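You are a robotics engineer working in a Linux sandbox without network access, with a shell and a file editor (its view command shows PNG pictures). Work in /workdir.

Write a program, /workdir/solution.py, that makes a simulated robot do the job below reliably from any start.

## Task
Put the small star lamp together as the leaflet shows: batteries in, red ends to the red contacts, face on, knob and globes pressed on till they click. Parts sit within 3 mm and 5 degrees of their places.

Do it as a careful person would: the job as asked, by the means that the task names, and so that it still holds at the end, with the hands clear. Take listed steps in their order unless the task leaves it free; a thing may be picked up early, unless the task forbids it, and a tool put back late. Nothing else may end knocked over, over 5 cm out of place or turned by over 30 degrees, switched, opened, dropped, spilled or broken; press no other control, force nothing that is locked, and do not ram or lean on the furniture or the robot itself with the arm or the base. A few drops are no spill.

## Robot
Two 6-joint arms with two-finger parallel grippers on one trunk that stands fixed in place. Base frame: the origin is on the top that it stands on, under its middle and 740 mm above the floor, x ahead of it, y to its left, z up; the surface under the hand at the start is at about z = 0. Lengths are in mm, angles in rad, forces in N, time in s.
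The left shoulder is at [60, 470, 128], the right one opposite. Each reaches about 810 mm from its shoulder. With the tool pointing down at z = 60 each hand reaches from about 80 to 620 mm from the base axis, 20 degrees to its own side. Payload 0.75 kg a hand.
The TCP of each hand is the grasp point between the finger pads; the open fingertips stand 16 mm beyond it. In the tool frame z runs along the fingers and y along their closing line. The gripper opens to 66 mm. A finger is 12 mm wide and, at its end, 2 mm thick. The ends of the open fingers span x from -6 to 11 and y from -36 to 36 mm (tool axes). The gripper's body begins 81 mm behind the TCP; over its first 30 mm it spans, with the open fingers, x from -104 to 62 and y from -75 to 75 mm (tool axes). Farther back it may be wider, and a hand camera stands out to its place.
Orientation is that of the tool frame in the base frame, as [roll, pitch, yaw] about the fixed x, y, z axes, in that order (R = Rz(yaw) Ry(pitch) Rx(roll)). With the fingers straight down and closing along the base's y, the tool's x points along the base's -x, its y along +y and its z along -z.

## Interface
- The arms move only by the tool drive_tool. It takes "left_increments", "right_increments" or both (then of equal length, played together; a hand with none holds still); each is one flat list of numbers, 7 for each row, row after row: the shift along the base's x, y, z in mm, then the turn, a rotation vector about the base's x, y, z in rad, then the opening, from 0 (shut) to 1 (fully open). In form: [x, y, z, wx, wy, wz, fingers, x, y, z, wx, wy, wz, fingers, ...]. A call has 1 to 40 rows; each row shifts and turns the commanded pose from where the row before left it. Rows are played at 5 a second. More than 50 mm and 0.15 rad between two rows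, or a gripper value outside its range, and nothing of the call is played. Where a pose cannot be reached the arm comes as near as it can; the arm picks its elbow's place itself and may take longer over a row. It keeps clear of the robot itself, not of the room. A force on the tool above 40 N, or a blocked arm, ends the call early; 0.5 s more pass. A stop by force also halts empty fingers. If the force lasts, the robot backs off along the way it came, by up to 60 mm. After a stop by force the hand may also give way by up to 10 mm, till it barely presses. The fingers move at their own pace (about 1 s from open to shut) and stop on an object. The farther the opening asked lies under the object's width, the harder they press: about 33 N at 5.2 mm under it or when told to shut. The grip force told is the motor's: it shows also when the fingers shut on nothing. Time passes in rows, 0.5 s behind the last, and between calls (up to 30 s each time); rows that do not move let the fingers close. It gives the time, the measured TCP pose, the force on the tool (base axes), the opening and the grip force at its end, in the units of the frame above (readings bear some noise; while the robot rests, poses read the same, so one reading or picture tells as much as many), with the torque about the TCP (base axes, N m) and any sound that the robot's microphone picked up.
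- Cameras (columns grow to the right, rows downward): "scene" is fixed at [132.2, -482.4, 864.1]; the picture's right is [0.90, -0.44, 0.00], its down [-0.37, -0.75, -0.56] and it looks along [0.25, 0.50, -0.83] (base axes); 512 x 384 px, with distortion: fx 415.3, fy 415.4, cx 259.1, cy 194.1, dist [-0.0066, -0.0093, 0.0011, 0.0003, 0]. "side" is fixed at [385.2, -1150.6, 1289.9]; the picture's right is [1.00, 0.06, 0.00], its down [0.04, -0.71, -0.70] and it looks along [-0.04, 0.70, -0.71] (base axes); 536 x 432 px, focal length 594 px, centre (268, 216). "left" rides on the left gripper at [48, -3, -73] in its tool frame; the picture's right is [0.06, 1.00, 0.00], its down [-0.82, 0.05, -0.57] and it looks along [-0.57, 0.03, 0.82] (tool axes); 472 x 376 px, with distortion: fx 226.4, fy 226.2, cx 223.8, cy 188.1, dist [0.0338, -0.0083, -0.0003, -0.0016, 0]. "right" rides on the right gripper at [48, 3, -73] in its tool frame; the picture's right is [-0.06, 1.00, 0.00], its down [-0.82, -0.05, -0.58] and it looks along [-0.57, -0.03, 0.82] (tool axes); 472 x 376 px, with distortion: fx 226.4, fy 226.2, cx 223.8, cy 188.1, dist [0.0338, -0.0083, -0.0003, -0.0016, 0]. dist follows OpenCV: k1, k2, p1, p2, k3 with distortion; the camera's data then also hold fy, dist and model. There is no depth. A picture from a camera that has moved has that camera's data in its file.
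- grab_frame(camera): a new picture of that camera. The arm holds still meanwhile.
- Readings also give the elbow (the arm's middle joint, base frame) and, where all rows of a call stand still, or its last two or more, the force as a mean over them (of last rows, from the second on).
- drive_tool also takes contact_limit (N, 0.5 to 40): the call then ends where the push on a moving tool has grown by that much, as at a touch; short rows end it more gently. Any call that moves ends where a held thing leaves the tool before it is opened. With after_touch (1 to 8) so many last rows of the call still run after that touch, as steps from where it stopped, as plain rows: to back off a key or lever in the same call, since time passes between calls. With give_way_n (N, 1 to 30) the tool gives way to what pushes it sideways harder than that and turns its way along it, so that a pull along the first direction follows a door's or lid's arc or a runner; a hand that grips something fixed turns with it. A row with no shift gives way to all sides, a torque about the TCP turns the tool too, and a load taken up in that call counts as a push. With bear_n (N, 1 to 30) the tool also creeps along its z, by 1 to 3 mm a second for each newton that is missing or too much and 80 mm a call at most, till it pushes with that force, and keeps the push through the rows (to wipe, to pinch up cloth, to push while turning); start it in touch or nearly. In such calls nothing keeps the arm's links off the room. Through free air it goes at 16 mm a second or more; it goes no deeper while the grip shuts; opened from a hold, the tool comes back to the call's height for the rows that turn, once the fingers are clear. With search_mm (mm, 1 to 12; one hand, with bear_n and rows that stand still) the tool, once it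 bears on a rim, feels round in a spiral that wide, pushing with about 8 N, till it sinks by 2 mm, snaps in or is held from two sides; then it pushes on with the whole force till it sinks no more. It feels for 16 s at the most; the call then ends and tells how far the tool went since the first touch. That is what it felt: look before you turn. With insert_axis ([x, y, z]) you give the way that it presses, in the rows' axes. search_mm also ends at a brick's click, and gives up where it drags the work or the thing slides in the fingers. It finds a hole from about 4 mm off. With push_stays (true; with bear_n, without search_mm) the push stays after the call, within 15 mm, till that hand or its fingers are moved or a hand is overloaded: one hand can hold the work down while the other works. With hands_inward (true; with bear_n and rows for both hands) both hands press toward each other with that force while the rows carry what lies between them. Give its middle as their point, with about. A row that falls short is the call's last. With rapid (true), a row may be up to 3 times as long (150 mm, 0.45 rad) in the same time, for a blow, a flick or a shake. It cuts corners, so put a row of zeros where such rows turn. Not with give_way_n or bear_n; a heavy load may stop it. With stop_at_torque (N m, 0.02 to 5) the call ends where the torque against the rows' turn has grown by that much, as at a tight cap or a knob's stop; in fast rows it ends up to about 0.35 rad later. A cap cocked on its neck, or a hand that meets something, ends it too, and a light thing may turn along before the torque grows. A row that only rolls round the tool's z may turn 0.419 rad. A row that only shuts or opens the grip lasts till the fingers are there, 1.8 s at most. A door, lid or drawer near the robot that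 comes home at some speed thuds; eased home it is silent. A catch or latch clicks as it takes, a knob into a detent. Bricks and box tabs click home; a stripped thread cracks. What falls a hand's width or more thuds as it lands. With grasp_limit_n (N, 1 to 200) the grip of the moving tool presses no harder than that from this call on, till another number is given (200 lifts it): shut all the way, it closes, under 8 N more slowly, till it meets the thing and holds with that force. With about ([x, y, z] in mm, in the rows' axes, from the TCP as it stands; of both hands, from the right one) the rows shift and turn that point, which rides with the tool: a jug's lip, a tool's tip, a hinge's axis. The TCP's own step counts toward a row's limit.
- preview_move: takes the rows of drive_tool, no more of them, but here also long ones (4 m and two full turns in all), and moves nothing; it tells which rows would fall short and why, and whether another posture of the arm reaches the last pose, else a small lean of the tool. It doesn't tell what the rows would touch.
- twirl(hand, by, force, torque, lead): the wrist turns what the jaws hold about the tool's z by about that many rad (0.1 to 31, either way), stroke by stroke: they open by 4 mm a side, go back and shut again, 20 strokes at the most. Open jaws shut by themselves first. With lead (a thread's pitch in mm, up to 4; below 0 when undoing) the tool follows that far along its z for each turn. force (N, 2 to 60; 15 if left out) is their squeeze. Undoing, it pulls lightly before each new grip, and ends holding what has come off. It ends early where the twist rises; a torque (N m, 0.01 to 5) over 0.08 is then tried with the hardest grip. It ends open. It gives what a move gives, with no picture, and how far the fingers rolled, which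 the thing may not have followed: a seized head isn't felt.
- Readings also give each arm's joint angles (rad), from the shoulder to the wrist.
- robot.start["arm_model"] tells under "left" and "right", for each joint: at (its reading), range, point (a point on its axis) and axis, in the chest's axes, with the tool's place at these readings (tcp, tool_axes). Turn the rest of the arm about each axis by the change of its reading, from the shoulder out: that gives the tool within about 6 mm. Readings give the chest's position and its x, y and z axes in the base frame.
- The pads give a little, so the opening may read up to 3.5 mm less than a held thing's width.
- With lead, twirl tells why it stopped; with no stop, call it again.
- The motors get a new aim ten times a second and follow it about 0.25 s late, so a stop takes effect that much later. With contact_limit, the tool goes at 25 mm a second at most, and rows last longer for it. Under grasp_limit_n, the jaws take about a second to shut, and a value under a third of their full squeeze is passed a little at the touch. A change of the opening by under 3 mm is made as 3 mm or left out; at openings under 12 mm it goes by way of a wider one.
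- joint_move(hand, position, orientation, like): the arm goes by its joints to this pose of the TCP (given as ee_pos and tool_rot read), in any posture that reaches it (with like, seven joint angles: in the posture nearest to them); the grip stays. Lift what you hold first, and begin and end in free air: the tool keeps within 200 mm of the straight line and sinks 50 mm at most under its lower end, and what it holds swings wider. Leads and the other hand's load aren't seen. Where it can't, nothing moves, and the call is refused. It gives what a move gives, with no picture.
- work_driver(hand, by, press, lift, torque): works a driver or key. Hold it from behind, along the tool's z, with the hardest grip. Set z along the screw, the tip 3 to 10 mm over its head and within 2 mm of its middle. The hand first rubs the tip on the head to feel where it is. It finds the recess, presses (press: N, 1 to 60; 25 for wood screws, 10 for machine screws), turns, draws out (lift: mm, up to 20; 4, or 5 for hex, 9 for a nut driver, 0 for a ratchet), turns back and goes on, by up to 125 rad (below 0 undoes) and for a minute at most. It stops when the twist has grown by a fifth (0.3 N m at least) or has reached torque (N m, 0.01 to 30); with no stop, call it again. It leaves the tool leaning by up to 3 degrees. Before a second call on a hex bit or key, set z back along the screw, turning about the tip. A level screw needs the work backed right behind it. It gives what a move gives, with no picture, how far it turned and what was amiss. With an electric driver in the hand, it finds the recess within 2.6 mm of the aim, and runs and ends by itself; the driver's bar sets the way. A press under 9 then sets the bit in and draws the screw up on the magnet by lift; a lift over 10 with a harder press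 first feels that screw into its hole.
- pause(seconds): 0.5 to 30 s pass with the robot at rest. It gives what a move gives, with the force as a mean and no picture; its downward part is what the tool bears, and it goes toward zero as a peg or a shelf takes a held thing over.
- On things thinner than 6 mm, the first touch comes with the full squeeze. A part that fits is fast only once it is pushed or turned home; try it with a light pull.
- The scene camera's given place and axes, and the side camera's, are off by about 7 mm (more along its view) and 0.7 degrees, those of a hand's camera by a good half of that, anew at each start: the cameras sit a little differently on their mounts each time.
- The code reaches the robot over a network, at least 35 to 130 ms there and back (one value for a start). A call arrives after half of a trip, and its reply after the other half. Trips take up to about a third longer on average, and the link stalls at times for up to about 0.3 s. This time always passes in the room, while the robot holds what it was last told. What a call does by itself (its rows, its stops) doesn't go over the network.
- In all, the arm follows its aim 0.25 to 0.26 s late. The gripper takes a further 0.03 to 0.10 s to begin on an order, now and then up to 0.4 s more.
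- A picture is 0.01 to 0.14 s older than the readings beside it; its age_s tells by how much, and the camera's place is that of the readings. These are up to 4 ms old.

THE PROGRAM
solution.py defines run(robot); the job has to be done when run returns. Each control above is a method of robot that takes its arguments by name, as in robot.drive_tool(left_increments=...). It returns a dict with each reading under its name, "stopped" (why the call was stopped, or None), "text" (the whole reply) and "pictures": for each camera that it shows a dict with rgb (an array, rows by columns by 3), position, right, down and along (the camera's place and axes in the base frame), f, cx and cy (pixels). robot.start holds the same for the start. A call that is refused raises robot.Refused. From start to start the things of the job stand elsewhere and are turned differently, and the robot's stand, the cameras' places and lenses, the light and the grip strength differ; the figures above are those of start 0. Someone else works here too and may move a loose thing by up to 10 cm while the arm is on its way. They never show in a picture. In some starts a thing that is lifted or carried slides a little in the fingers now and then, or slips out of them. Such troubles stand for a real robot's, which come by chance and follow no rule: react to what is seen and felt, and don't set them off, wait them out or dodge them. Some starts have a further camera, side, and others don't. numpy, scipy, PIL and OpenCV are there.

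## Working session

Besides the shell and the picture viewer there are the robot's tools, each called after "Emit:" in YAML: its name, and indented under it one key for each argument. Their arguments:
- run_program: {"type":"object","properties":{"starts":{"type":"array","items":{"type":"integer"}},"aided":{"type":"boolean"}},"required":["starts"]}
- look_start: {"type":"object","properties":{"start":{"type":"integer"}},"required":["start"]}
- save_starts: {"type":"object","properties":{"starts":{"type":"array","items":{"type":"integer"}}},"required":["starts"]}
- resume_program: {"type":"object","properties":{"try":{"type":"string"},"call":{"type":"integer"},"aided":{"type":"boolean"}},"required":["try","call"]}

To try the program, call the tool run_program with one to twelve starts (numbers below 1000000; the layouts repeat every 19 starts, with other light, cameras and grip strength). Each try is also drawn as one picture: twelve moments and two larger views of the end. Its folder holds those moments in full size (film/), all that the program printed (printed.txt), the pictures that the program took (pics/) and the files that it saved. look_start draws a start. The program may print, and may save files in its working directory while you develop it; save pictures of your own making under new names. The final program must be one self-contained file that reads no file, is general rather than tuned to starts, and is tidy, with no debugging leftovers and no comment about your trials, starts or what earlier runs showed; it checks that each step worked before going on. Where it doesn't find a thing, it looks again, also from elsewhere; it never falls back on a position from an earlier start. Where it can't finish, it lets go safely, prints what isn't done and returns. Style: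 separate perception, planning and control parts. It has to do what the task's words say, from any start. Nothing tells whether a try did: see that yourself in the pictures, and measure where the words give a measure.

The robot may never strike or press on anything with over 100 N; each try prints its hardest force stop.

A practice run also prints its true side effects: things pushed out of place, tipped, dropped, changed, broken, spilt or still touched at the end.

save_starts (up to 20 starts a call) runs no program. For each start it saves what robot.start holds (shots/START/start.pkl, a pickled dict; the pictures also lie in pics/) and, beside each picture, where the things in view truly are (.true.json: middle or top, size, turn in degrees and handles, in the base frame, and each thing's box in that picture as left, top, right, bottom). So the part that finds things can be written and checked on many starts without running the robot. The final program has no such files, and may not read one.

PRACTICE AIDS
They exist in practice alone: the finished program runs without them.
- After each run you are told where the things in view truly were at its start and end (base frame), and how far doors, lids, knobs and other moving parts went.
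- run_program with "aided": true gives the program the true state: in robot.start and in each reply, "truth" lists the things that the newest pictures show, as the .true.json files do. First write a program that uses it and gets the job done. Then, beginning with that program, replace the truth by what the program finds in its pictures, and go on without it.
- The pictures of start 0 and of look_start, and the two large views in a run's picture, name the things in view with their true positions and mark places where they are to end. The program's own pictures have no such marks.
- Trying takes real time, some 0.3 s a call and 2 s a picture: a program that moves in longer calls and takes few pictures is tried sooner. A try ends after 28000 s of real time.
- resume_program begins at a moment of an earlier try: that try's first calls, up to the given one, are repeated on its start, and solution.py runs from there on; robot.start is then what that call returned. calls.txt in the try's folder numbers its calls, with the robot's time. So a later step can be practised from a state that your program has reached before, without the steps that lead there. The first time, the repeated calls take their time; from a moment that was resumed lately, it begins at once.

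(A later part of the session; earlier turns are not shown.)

View /workdir/v/a.png

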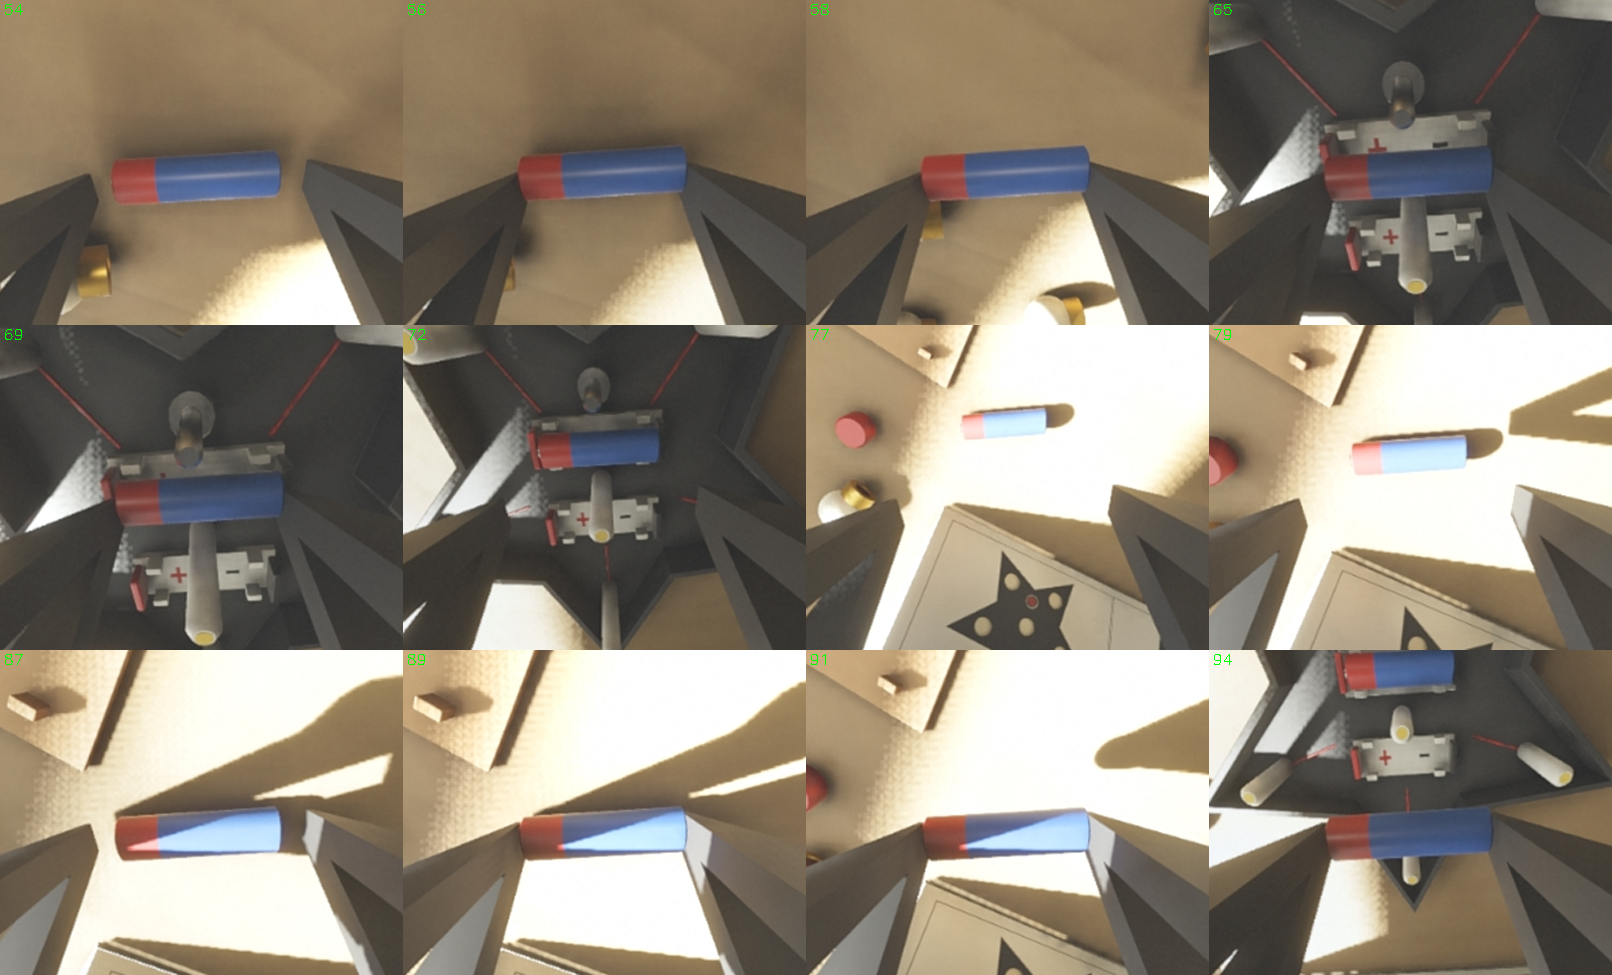

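```bash
cd /workdir && ls && cat src/a_base.py src/b_shapes.py
```

```text
__pycache__
an1.pkl
an1.py
an10.py
an11.npy
an11.py
an12.pkl
an12.py
an13.py
an14.py
an15.py
an16.py
an17.py
an1v.py
an2.py
an3.pkl
an3.py
an4.py
an5.pkl
an5.py
an6.py
an7.pkl
an7.py
an8.pkl
an8.py
an9.py
ba1.pkl
ba1.py
ba2.py
ba3.pkl
ba3.py
build.py
collect1.py
dev.py
geo.py
k1.py
k2.py
k3.py
k4.py
kin.py
lamp.py
layouts.txt
pics
plot.py
runs
shots
solution.py
src
stage.py
start0
t1.py
t2.py
t3.py
t4.py
tools.py
v
"""Puts the small star lamp together: batteries, face, knob and globes.

Units are mm and rad, in the robot's base frame, unless a name says otherwise.
"""
import itertools
from dataclasses import dataclass, field

import cv2
import numpy as np
from scipy import ndimage
from scipy.optimize import least_squares
from scipy.spatial.transform import Rotation

cv2.setNumThreads(1)

# ======================================================================
# Geometry helpers
# ======================================================================

DEG = np.pi / 180
X, Y, Z = np.eye(3)
DOWN = np.diag([-1.0, 1.0, -1.0])       # fingers down, closing along y


def unit(v):
    v = np.asarray(v, float)
    return v / np.maximum(np.linalg.norm(v, axis=-1, keepdims=True), 1e-12)


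def wrap(angle, period=2 * np.pi):
    return (angle + period / 2) % period - period / 2


def turn(rotvec):
    return Rotation.from_rotvec(np.array(rotvec, float)).as_matrix()


def rotvec(matrix):
    return Rotation.from_matrix(matrix).as_rotvec()


def spin(axis, angle):
    """Rotation matrices about base axis 0, 1 or 2, for any array of angles."""
    angle = np.asarray(angle, float)
    i, j = (axis + 1) % 3, (axis + 2) % 3
    out = np.zeros(angle.shape + (3, 3))
    out[..., axis, axis] = 1
    out[..., i, i] = out[..., j, j] = np.cos(angle)
    out[..., j, i] = np.sin(angle)
    out[..., i, j] = -np.sin(angle)
    return out


def heading(angle):
    angle = np.asarray(angle, float)
    return np.stack([np.cos(angle), np.sin(angle), np.zeros_like(angle)], -1)


def bearing(v):
    return np.arctan2(v[..., 1], v[..., 0])


def tool_axes(yaw, pitch=0.0, roll=0.0):
    """Fingers down, the camera looking toward yaw; pitch > 0 tips the fingers that way."""
    return spin(2, yaw) @ spin(0, roll) @ spin(1, -np.asarray(pitch)) @ DOWN


@dataclass
class Pose:
    p: np.ndarray
    R: np.ndarray

    def __call__(self, points):
        return np.asarray(points, float) @ self.R.T + self.p

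    def __matmul__(self, other):
        return Pose(self(other.p), self.R @ other.R)

    def inv(self):
        return Pose(-self.R.T @ self.p, self.R.T)

    def shifted(self, by):
        return Pose(self.p + by, self.R)

    def nudged(self, step):
        """Shifted by step[:3] and turned in place by the rotation vector step[3:]."""
        return Pose(self.p + step[:3], turn(step[3:]) @ self.R)

    def step_to(self, other):
        return np.r_[other.p - self.p, rotvec(other.R @ self.R.T)]

    @property
    def yaw(self):
        return float(bearing(self.R[:, 0]))


def level_pose(x, y, yaw, z=0.0):
    return Pose(np.array([x, y, z], float), spin(2, yaw))


class Kinematics:
    """Closed-form model of one arm: waist, shoulder, elbow and a ball wrist."""

    def __init__(self, model, chest):
        point = np.array(model["point"], float)
        upper, fore = point[3] - point[1], point[5] - point[3]
        self.shoulder = point[1] + chest
        self.upper, self.fore = np.linalg.norm(upper), np.linalg.norm(fore)
        self.hand = np.linalg.norm(model["tcp"] - point[5])
        self.crook = model["at"][3] - np.arccos(unit(upper) @ unit(fore))
        self.range = np.delete(np.array(model["range"], float), 2, axis=0)

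    def links(self, q):
        """Elbow, wrist, TCP and tool axes for joint angles of shape (..., 6)."""
        q = np.asarray(q, float)
        waist = spin(2, q[..., 0])
        elbow = self.shoulder + self.upper * (waist @ spin(1, q[..., 1] + self.crook))[..., 2]
        forearm = waist @ spin(1, q[..., 1] + q[..., 2])
        wrist = elbow + self.fore * forearm[..., 2]
        axes = forearm @ spin(2, q[..., 3]) @ spin(1, q[..., 4]) @ spin(2, q[..., 5])
        return elbow, wrist, wrist + self.hand * axes[..., 2], axes

    def forward(self, q):
        return Pose(*self.links(q)[2:])

    def inverse(self, p, axes):
        """Joint angles for tool poses; out of reach, the elbow comes out straight."""
        w = p - self.hand * axes[..., 2] - self.shoulder
        out = np.hypot(w[..., 0], w[..., 1])
        bend = np.arccos(np.clip((out ** 2 + w[..., 2] ** 2 - self.upper ** 2 - self.fore ** 2)
                                 / (2 * self.upper * self.fore), -1, 1))
        waist = bearing(w)
        lift = np.arctan2(out, w[..., 2]) - self.crook - np.arctan2(
            self.fore * np.sin(bend), self.upper + self.fore * np.cos(bend))
        m = np.swapaxes(spin(2, waist) @ spin(1, lift + bend + self.crook), -1, -2) @ axes
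        return np.stack([waist, lift, bend + self.crook, np.arctan2(m[..., 1, 2], m[..., 0, 2]),
                         np.arccos(np.clip(m[..., 2, 2], -1, 1)),
                         np.arctan2(m[..., 2, 1], -m[..., 2, 0])], -1)

    def jacobian(self, q):
        here = self.forward(q)
        return np.stack([here.step_to(self.forward(q + 1e-5 * e)) / 1e-5 for e in np.eye(6)], 1)

    def levers(self, q):
        """How hard the arm's weight pulls on each joint, in arbitrary units near 1."""
        q = np.asarray(q, float)
        elbow, wrist, tcp, axes = self.links(q)
        out = heading(q[..., 0])
        hand = (tcp - wrist) / 2
        reach = lambda a, b: np.sum((a - b) * out, -1)
        forearm = spin(2, q[..., 0]) @ spin(1, q[..., 1] + q[..., 2])
        pitch_axis = (forearm @ spin(2, q[..., 3]))[..., 1]
        about = lambda axis: np.sum(np.cross(hand, -Z) * axis, -1) / 100
        at_elbow = (1.25 * reach(wrist, elbow) + 0.9 * reach(hand, 0)) / 400
        at_shoulder = at_elbow + 2.0 * reach(elbow, self.shoulder) / 400
        zero = np.zeros_like(at_elbow)
        return np.stack([zero, at_shoulder, at_elbow, about(forearm[..., 2]), about(pitch_axis), zero], -1)

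    def slack(self, q):
        """Least distance of a posture from joint ends, a straight elbow and a straight wrist."""
        low = np.maximum(self.range[:, 0] + 0.12, [-9, -9, self.crook + 0.35, -1.6, 0.3, -9])
        high = np.minimum(self.range[:, 1] - 0.12, [9, 9, 2.75, 1.6, 1.92, 9])
        return np.minimum(q - low, high - q).min(-1)


# ======================================================================
# Perception: the shapes of the things, each in its own frame
# ======================================================================

POSTS = np.vstack([np.zeros(3), 76 * heading(np.arange(5) * 72 * DEG)])
POST_RADIUS, POST_TOP = 4.75, 58.4
CASE_STAR, CASE_TOP, CASE_WALL = (127.7, 61.75), 30.0, 3.45
HOLDERS = np.array([[-21.0, 0, 17], [21.0, 0, 17]])      # a seated battery's middle; red end toward -y
SPINDLE, SPINDLE_TOP = np.array([-43.0, 0, 0]), 45.5
FACE_STAR, FACE_TOP = (132.0, 64.6), 8.3
COLLAR_RADIUS, COLLAR_BORE, COLLAR_TOP = 11.2, 5.55, 20.2
RING_RADIUS, RING_BORE = 11.7, 4.0
BATTERY_RADIUS, BATTERY_HALF, BATTERY_BAND = 7.0, 25.0, 12.0    # along x; red from the band to +x
KNOB_RADIUS, KNOB_HALF = 9.0, 7.0
BALL_RADIUS, CAP_RADIUS, CAP_END = 13.5, 9.0, 20.5      # origin in the ball, the cap toward -z
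GLOBE_TILT = 77 * DEG                                   # of a globe that lies on the table

# One open finger in the tool frame: the tip's two corners and the roots of its two long edges.
FINGER = np.array([[8.74, 33.14, 16.88], [-1.19, 32.71, 15.85], [-25.1, 39.4, -50], [19.0, 56.3, -35]])
FULL_OPENING = 66.0


def joined(*edges):
    """Edges are pairs of points and tangents."""
    return tuple(np.concatenate(part) for part in zip(*edges))


def kept(edges, keep):
    return edges[0][keep], edges[1][keep]


def segments(starts, ends, count):
    along = np.linspace(0.06, 0.94, count)[:, None]
    starts, ends = np.atleast_2d(starts), np.atleast_2d(ends)
    return (starts[:, None] + (ends - starts)[:, None] * along).reshape(-1, 3), \
        np.repeat(unit(ends - starts), count, 0)


def circles(centres, radius, count):
    angles = np.arange(count) * 2 * np.pi / count
    centres = np.atleast_2d(centres)
    return (centres[:, None] + radius * heading(angles)).reshape(-1, 3), \
        np.tile(heading(angles + np.pi / 2), (len(centres), 1))


def facing(eye, edges):
    """How squarely the upright face under a counter-clockwise edge looks at the eye."""
    return np.sum(np.cross(edges[1], Z) * unit(eye - edges[0]), -1)


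def flanks(eye, feet, radius, low, high, count):
    """The two outline edges of upright cylinders."""
    feet = np.atleast_2d(feet)
    sight = eye - feet
    swing = np.arccos(np.minimum(radius / np.hypot(sight[:, 0], sight[:, 1]), 1))
    feet = np.vstack([(feet + radius * heading(bearing(sight) + side * swing))[swing > 1.15]
                      for side in (-1, 1)])
    return segments(feet + low * Z, feet + high * Z, count)


def star_corners(star):
    return heading(np.arange(10) * 36 * DEG) * np.tile(star, 5)[:, None]


def star_distance(points, star):
    """Distance beyond the nearest side of a five-pointed star; negative inside."""
    tip, notch = star_corners(star)[:2]
    folded = heading(np.abs(wrap(bearing(points), 72 * DEG))) * np.hypot(points[..., :1], points[..., 1:2])
    return (folded - tip) @ unit(np.cross(notch - tip, Z))


def star_edges(star, z, count, inset=0.0):
    corners = star_corners(star) * (1 + inset / star_distance(np.zeros(3), star)) + z * Z
    return segments(corners, np.roll(corners, -1, 0), count)


def sight_lines(eye, points, length=110):
    return points[:, None] + unit(eye - points)[:, None] * np.arange(1.5, length, 2)[:, None]


def behind_rods(eye, points, feet, radius, top):
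    """Which points an upright cylinder hides from the eye, other than their own."""
    lines = sight_lines(eye, points)
    inside = np.linalg.norm(lines[..., None, :2] - feet[:, :2], axis=-1) < radius + 1
    own = np.linalg.norm(points[:, None, :2] - feet[:, :2], axis=-1) < radius + 1.2
    return (inside & (lines[..., 2:] < top) & ~own[:, None]).any((1, 2))


def post_edges(eye, feet, low):
    dots = circles(feet + POST_TOP * Z, 3.1, 6)
    return joined(flanks(eye, feet, POST_RADIUS, low, 54, int((54 - low) / 7) + 1),
                  kept(dots, unit(eye - dots[0])[:, 2] > 0.6))


def case_shape(eye):
    """The edges of the open case that show from the eye."""
    rim, foot = star_edges(CASE_STAR, CASE_TOP, 12), star_edges(CASE_STAR, 0, 12)
    sides = np.array([[x + 10.25 * s, -13 * s, 10] for x in HOLDERS[:, 0] for s in (-1, 1)])
    holders = segments(sides, sides * [1, -1, 1], 5)
    edges = joined(kept(rim, facing(eye, rim) < 0), kept(foot, facing(eye, foot) > 0.08),
                   star_edges(CASE_STAR, CASE_TOP, 8, CASE_WALL), post_edges(eye, POSTS, 10),
                   kept(holders, facing(eye, holders) < 0.03))
    lines = sight_lines(eye, edges[0])
    in_wall = (np.abs(star_distance(lines, CASE_STAR) + CASE_WALL / 2) < 1.5) & (lines[..., 2] < CASE_TOP)
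    return kept(edges, ~in_wall.any(1) & ~behind_rods(eye, edges[0], POSTS, POST_RADIUS, POST_TOP))


def face_shape(eye):
    """The edges of the face plate's upper side; its frame is that of the plate lying on the table."""
    flat = joined(star_edges(FACE_STAR, FACE_TOP, 12), circles(SPINDLE + FACE_TOP * Z, RING_RADIUS, 12),
                  circles(SPINDLE + FACE_TOP * Z, RING_BORE, 6))
    return joined(kept(flat, ~behind_rods(eye, flat[0], POSTS, COLLAR_RADIUS, COLLAR_TOP)),
                  circles(POSTS + COLLAR_TOP * Z, COLLAR_RADIUS, 12), circles(POSTS + COLLAR_TOP * Z, COLLAR_BORE, 8))


def drum_edges(eye, radius, low, high, count=16):
    """The outline and the near end's rim of a cylinder about the z axis."""
    parts = [flanks(eye, np.zeros(3), radius, low, high, max(2, int((high - low) / 4)))]
    for z, outward in ((low, -1), (high, 1)):
        rim = circles(z * Z, radius, count)
        parts.append(kept(rim, (facing(eye, rim) > 0) | ((eye[2] - z) * outward > 0)))
    return joined(*parts)


def knob_shape(eye):
    return drum_edges(eye, KNOB_RADIUS, -KNOB_HALF, KNOB_HALF, 20)


def battery_shape(eye):
    lay = spin(1, np.pi / 2)
    band = circles(BATTERY_BAND * Z, BATTERY_RADIUS, 16)
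    edges = joined(drum_edges(eye @ lay, BATTERY_RADIUS, -BATTERY_HALF, BATTERY_HALF),
                   kept(band, facing(eye @ lay, band) > 0.2))
    return edges[0] @ lay.T, edges[1] @ lay.T


def ball_shape(eye, count=28):
    sight, ratio = unit(eye), BALL_RADIUS / np.linalg.norm(eye)
    across = unit(np.cross(sight, [0.6, 0.48, 0.64]))
    frame = np.array([across, np.cross(sight, across), sight])
    points, tangents = circles(BALL_RADIUS * ratio * Z, BALL_RADIUS * np.sqrt(1 - ratio ** 2), count)
    return points @ frame, tangents @ frame


def globe_shape(eye):
    neck = -np.sqrt(BALL_RADIUS ** 2 - CAP_RADIUS ** 2)
    ball, cap = ball_shape(eye), drum_edges(eye, CAP_RADIUS, -CAP_END, neck - 0.5, 20)
    to_cap = unit(cap[0] - eye)
    nearest = eye + to_cap * np.minimum(-to_cap @ eye, np.linalg.norm(cap[0] - eye, axis=1))[:, None]
    lines = ball[0][:, None] + unit(eye - ball[0])[:, None] * np.arange(0, 25, 2)[:, None]
    in_cap = (np.hypot(lines[..., 0], lines[..., 1]) < CAP_RADIUS) & (np.abs(lines[..., 2] + 15) < 5.5)
    return joined(kept(ball, ~in_cap.any(1)), kept(cap, np.linalg.norm(nearest, axis=1) > BALL_RADIUS + 0.1))


def finger_corners(opening):
    one = FINGER - (FULL_OPENING - opening) / 2 * Y
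    return one, one * [1, -1, 1]


def finger_shape(eye):
    return joined(*[segments(corners[a], corners[b], count) for corners in finger_corners(FULL_OPENING)
                    for a, b, count in ((0, 1, 5), (1, 2, 14), (0, 3, 12))])
```

```bash
cd /workdir && cat src/c_vision.py src/d_calibration.py
```

```text
# ======================================================================
# Perception: pictures, and laying a shape over them
# ======================================================================

def sample(image, pixels):
    """The image's values at an array of pixels of any shape."""
    flat = np.asarray(pixels, np.float32).reshape(-1, 2)
    padded = np.zeros((len(flat) // 1024 + 1, 1024, 2), np.float32)
    padded.reshape(-1, 2)[:len(flat)] = flat
    values = cv2.remap(image, padded, None, cv2.INTER_LINEAR).reshape((-1,) + image.shape[2:])
    return values[:len(flat)].reshape(np.shape(pixels)[:-1] + image.shape[2:])


class Picture:
    """A picture with its lens, its camera's pose and a mask of what isn't blocked."""

    def __init__(self, data, pose):
        self.data, self.pose = data, pose
        self.rgb = np.asarray(data["rgb"], np.float32)
        self.light = cv2.GaussianBlur((self.rgb / 255) ** 2.4, (0, 0), 0.6)
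        self.focal = np.array([data["f"], data.get("fy", data["f"])])
        self.centre = np.array([data["cx"], data["cy"]]) - 0.5
        self.dist = np.array(data.get("dist", np.zeros(5)))
        self.free = np.pad(np.ones(np.subtract(self.rgb.shape[:2], 6), np.float32), 3)

    def project(self, points):
        local = (points - self.pose.p) @ self.pose.R
        depth = np.maximum(local[..., 2], 1)
        x, y = local[..., 0] / depth, local[..., 1] / depth
        k1, k2, p1, p2, k3 = self.dist
        r2 = np.minimum(x * x + y * y, 3)
        gain = 1 + r2 * (k1 + r2 * (k2 + r2 * k3))
        bent = np.stack([x * gain + 2 * p1 * x * y + p2 * (r2 + 2 * x * x),
                         y * gain + 2 * p2 * x * y + p1 * (r2 + 2 * y * y)], -1)
        return np.where(local[..., 2:] > 1, np.clip(bent * self.focal + self.centre, -5e3, 5e3), -5e3)

    def open_at(self, pixels):
        return sample(self.free, pixels) > 0.99

    def sees(self, points):
        return self.open_at(self.project(points))

    def block(self, pixels, margin):
        hull = cv2.convexHull(np.round(pixels).astype(np.int32))
        cv2.fillConvexPoly(self.free, hull, 0)
        cv2.polylines(self.free, [hull], True, 0, 2 * margin)

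    def block_fingers(self, tool, opening, margin):
        for corners in finger_corners(opening):
            near, far, far_root, near_root = self.project(tool(corners))
            self.block([near, far, far + 4 * (far_root - far), near + 6 * (near_root - near)], margin)


@dataclass
class Fit:
    pose: Pose
    weight: np.ndarray      # information on a nudge in the thing's own frame, in 1 / pixel^2
    share: float            # of the edge points in view, those found in their places
    count: int


def moved_by(pose, step):
    """The pose after a small step in its own frame."""
    return pose @ Pose(step[:3], turn(step[3:]))


def edge_profiles(pictures, shape, pose, offsets):
    """Edge strength across each edge point in view, and the pixels it moves by a step of the pose."""
    strengths, motions = [np.zeros((0, len(offsets)))], [np.zeros((0, 6))]
    for picture in pictures:
        edges = shape(pose.inv()(picture.pose.p))
        points, tangents = kept(edges, picture.sees(pose(edges[0])))
        pixels = picture.project(pose(points))
        along = unit(picture.project(pose(points + 0.1 * tangents)) - pixels)
        across = along[:, ::-1] * [1, -1]
        spots = pixels[:, None] + across[:, None] * offsets[:, None]
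        before, after = (sum(sample(picture.light, spots + (side * across + k * along)[:, None])
                             for k in (-0.8, 0, 0.8)) / 3 for side in (-0.5, 0.5))
        level = ndimage.uniform_filter1d((before + after).mean(-1) / 2, int(5 / (offsets[1] - offsets[0])), axis=1)
        if offsets[-1] < 3:
            level = level.mean(1, keepdims=True)
        strengths.append(np.linalg.norm(after - before, axis=-1) / (3 * level + 0.04) * picture.open_at(spots))
        slope = np.stack([np.sum((picture.project(pose(points + 0.01 * e)) - pixels) * across, 1) / 0.01
                          for e in np.eye(3)], 1)
        motions.append(np.hstack([slope, np.cross(points, slope)]))
    return np.vstack(strengths), np.vstack(motions)


def search_shape(pictures, shape, pose, spread, reaches, seed=0):
    """Coarse stage: a random search for the pose whose edges gather the most strength."""
    rng, prior = np.random.default_rng(seed), np.diag(1 / np.square(spread))
    gone = np.zeros(6)
    for reach in reaches:
        offsets = np.arange(-reach - 4, reach + 4.1, 0.5)
        strength, motion = edge_profiles(pictures, shape, pose, offsets)
        if len(motion) < 8:
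            break
        strength = strength / (strength + 0.08)
        strength -= 0.7 * ndimage.uniform_filter1d(strength, 15, axis=1)
        mean = np.zeros(6)
        scatter = np.linalg.inv(prior + motion.T @ motion / len(motion) / (reach / 3) ** 2)
        for _ in range(7):
            width = max(0.5, np.sqrt(np.sum(motion @ scatter * motion) / len(motion)) / 3.5)
            smooth = ndimage.gaussian_filter1d(strength, 2 * width, axis=1)
            steps = mean + rng.standard_normal((500, 6)) @ np.linalg.cholesky(scatter).T
            cells = np.clip(np.round(2 * (steps @ motion.T - offsets[0])).astype(int), 0, len(offsets) - 1)
            score = smooth[np.arange(len(motion)), cells].sum(1) - 0.1 * np.square((steps + gone) / spread).sum(1)
            best = steps[np.argsort(-score)[:40]]
            mean, scatter = best.mean(0), 0.75 * np.cov(best.T) + 0.25 * scatter
        pose, gone = moved_by(pose, mean), gone + mean
    return pose, gone


def align(pictures, shape, pose, spread, reaches=(), seed=0):
    """Fits a shape to the pictures.

    spread is how far the pose may be off along and about its own axes; reaches are the pixel
    ranges of the coarse passes that are needed to get within a pixel or two.
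    """
    spread = np.asarray(spread, float)
    pose, gone = search_shape(pictures, shape, pose, spread, reaches, seed)
    prior = np.diag(1 / np.square(spread))
    for reach in (2.0, 1.5, 1.2):
        offsets = np.arange(-reach - 0.5, reach + 0.6, 0.25)
        strength, motion = edge_profiles(pictures, shape, pose, offsets)
        if len(motion) < 8:
            return Fit(pose, np.zeros((6, 6)), 0.0, 0)
        left, middle, right = strength[:, :-2], strength[:, 1:-1], strength[:, 2:]
        peaks = (middle >= left) & (middle > right) & (middle > 0.03)
        at = np.arange(len(motion)), np.argmax(peaks * middle * np.exp(-(offsets[1:-1] / reach) ** 2), 1)
        bend = np.minimum(left[at] - 2 * middle[at] + right[at], -1e-9)
        found = np.where(peaks[at], offsets[1:-1][at[1]] + 0.125 * (left[at] - right[at]) / bend, 0)
        step = np.zeros(6)
        for _ in range(5):
            miss = motion @ step - found
            trust = peaks[at] / (1 + (miss / 0.5) ** 2)
            weight = motion.T @ (motion * trust[:, None])
            step = np.linalg.solve(weight + prior, motion.T @ (trust * found) - prior @ gone)
        pose, gone = moved_by(pose, step), gone + step
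    return Fit(pose, weight, float(np.mean(peaks[at] & (np.abs(miss) < 0.7))), len(miss))


def ground_grid(low, high, cell, z=0.0):
    x, y = np.meshgrid(np.arange(low[0], high[0], cell), np.arange(low[1], high[1], cell), indexing="ij")
    return np.stack([x, y, np.full(x.shape, float(z))], -1)


def dark_stars(picture, star, z, count=2):
    """Rough poses of the best dark, colourless five-pointed stars on the table."""
    cell, half = 3, 50
    points = ground_grid((-50, -450), (750, 750), cell, z)
    pixels = picture.project(points)
    colour, seen = sample(cv2.GaussianBlur(picture.rgb, (0, 0), 0.8), pixels), picture.open_at(pixels)
    brightness = colour.mean(-1)
    warmth = (colour[..., 0] - colour[..., 2]) / (brightness + 10)
    shade = seen & (brightness < 170)
    if shade.sum() < 500:
        return []
    grey = np.clip(6 * (0.5 * np.percentile(warmth[shade], 70) - warmth), -1, 0.9)
    grey = np.where(shade, grey, -1.0 * seen).astype(np.float32)
    patch = ground_grid((-half * cell,) * 2, (half * cell + 1,) * 2, cell)
    yaws, scores = np.arange(-36, 36, 3) * DEG, []
    for yaw in yaws:
        beyond = star_distance(patch @ spin(2, yaw), star)
        template = ((beyond < 0) & (beyond > -20)).astype(np.float32) - ((beyond > 4) & (beyond < 22))
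        scores.append(cv2.matchTemplate(grey, template / np.abs(template).sum(), cv2.TM_CCORR))
    scores, poses = np.array(scores), []
    for _ in range(count):
        k, i, j = np.unravel_index(scores.argmax(), scores.shape)
        if scores[k, i, j] > 0.2:
            poses.append(level_pose(*points[i + half, j + half, :2], yaws[k]))
        scores[:, max(i - 35, 0):i + 35, max(j - 35, 0):j + 35] = -1
    return poses


def colour_at(picture, points):
    """The mean colour at those of the points that are in view, or None."""
    pixels = picture.project(points)
    seen = picture.open_at(pixels)
    return sample(picture.rgb, pixels[seen]).mean(0) if seen.any() else None


def find_case(picture):
    """The open case's pose from one picture whose camera is known to some degrees, or None."""
    loose, best = [15, 15, 15, 0.08, 0.08, 0.08], None
    for rough in dark_stars(picture, CASE_STAR, 20):
        for k in range(5):
            fit = align([picture], case_shape, rough @ level_pose(0, 0, k * 72 * DEG), loose, (14, 8, 4), k)
            if fit.count > 150 and fit.share > 0.45 and (best is None or fit.share > best.share):
                best = fit
    if best is None:
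        return None
    floor = np.array([[x + dx, y, 10] for x in HOLDERS[:, 0] for dx in (-5, 5) for y in (-15, -5, 5, 15)])
    poses = [best.pose @ level_pose(0, 0, k * 72 * DEG) for k in range(5)]
    pose = max(poses, key=lambda p: np.median(sample(picture.rgb, picture.project(p(floor)))[:, 1]))
    return align([picture], case_shape, pose, loose)


# ======================================================================
# Perception: where a hand and its camera truly are
# ======================================================================

class Calibration:
    """Learns, from views of the case and of the fingers, how an arm's readings are off.

    The terms: six joint zeros, the camera's seat (six), the give of shoulder and elbow under
    the arm's weight, and the shift (three) and tilt (two) of the arm's foot.
    """

    SPREAD = np.r_[[0.025, 0.012, 0.012, 0.05, 0.035, 0.04], [4.5] * 3, [0.007] * 3,
                   [0.008, 0.004], [3.0] * 3, [0.005] * 2]

    def __init__(self, kinematics, seat):
        self.kin, self.given_seat = kinematics, seat
        self.terms = np.zeros(len(self.SPREAD))
        self.sightings = []         # joint readings, the case's pose in the camera's frame, weight
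        self.fingers = None         # the tool's pose in the camera's frame, weight

    def seat(self, terms=None):
        """The camera's pose in the tool frame."""
        return self.given_seat.nudged((self.terms if terms is None else terms)[6:12])

    def _errors(self, q, terms):
        return terms[:6] + np.r_[0, terms[12:14], 0, 0, 0] * self.kin.levers(q)

    def _foot(self, terms):
        tilt = turn([*terms[17:19], 0])
        return Pose(self.kin.shoulder - tilt @ self.kin.shoulder + terms[14:17], tilt)

    def tool(self, q, terms=None):
        """The tool's true pose at these joint readings."""
        terms = self.terms if terms is None else terms
        return self._foot(terms) @ self.kin.forward(q + self._errors(q, terms))

    def readings(self, p, axes):
        """The joint readings at which the tool truly has these poses."""
        back = self._foot(self.terms).inv()
        true = self.kin.inverse(back(p), back.R @ axes)
        return true - self._errors(true - self.terms[:6], self.terms)

    @staticmethod
    def _whitener(fit, floor):
        scatter = np.linalg.inv(fit.weight + 1e-6 * np.eye(6)) * 0.4 ** 2 + np.diag(np.square(floor))
        return np.linalg.cholesky(np.linalg.inv(scatter)).T

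    def add_case(self, q, picture, fit):
        self.sightings.append((q, picture.pose.inv() @ fit.pose, self._whitener(fit, [0.15] * 3 + [0.001] * 3)))

    def add_fingers(self, picture, fit):
        self.fingers = picture.pose.inv() @ fit.pose, self._whitener(fit, [0.05] * 3 + [0.0005] * 3)

    def misses(self, terms, case):
        """A row of weighted misfits for each sighting, the fingers' last."""
        seat, origin, inverse = self.seat(terms), level_pose(0, 0, 0), case.inv()
        rows = [white @ origin.step_to(inverse @ self.tool(q, terms) @ seat @ seen)
                for q, seen, white in self.sightings]
        if self.fingers:
            rows.append(self.fingers[1] @ origin.step_to(seat @ self.fingers[0]))
        return np.reshape(rows, (-1, 6))


def solve_calibrations(calibrations, case):
    """Fits the arms' terms together with the case's level pose, and returns that pose."""
    def costs(x):
        misses = [c.misses(terms, level_pose(*x[:3])).ravel()
                  for c, terms in zip(calibrations, x[3:].reshape(len(calibrations), -1))]
        return np.r_[3 * np.arcsinh(np.concatenate(misses) / 3), (x - middle) / spread]

    spread = np.r_[60, 60, 0.2, np.tile(Calibration.SPREAD, len(calibrations))]
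    start = np.r_[case.p[:2], case.yaw, np.ravel([c.terms for c in calibrations])]
    middle = np.r_[start[:3], np.zeros(len(start) - 3)]
    x = least_squares(costs, start, x_scale=spread, max_nfev=20, ftol=1e-4).x
    for calibration, terms in zip(calibrations, x[3:].reshape(len(calibrations), -1)):
        calibration.terms = terms
    return level_pose(*x[:3])
```

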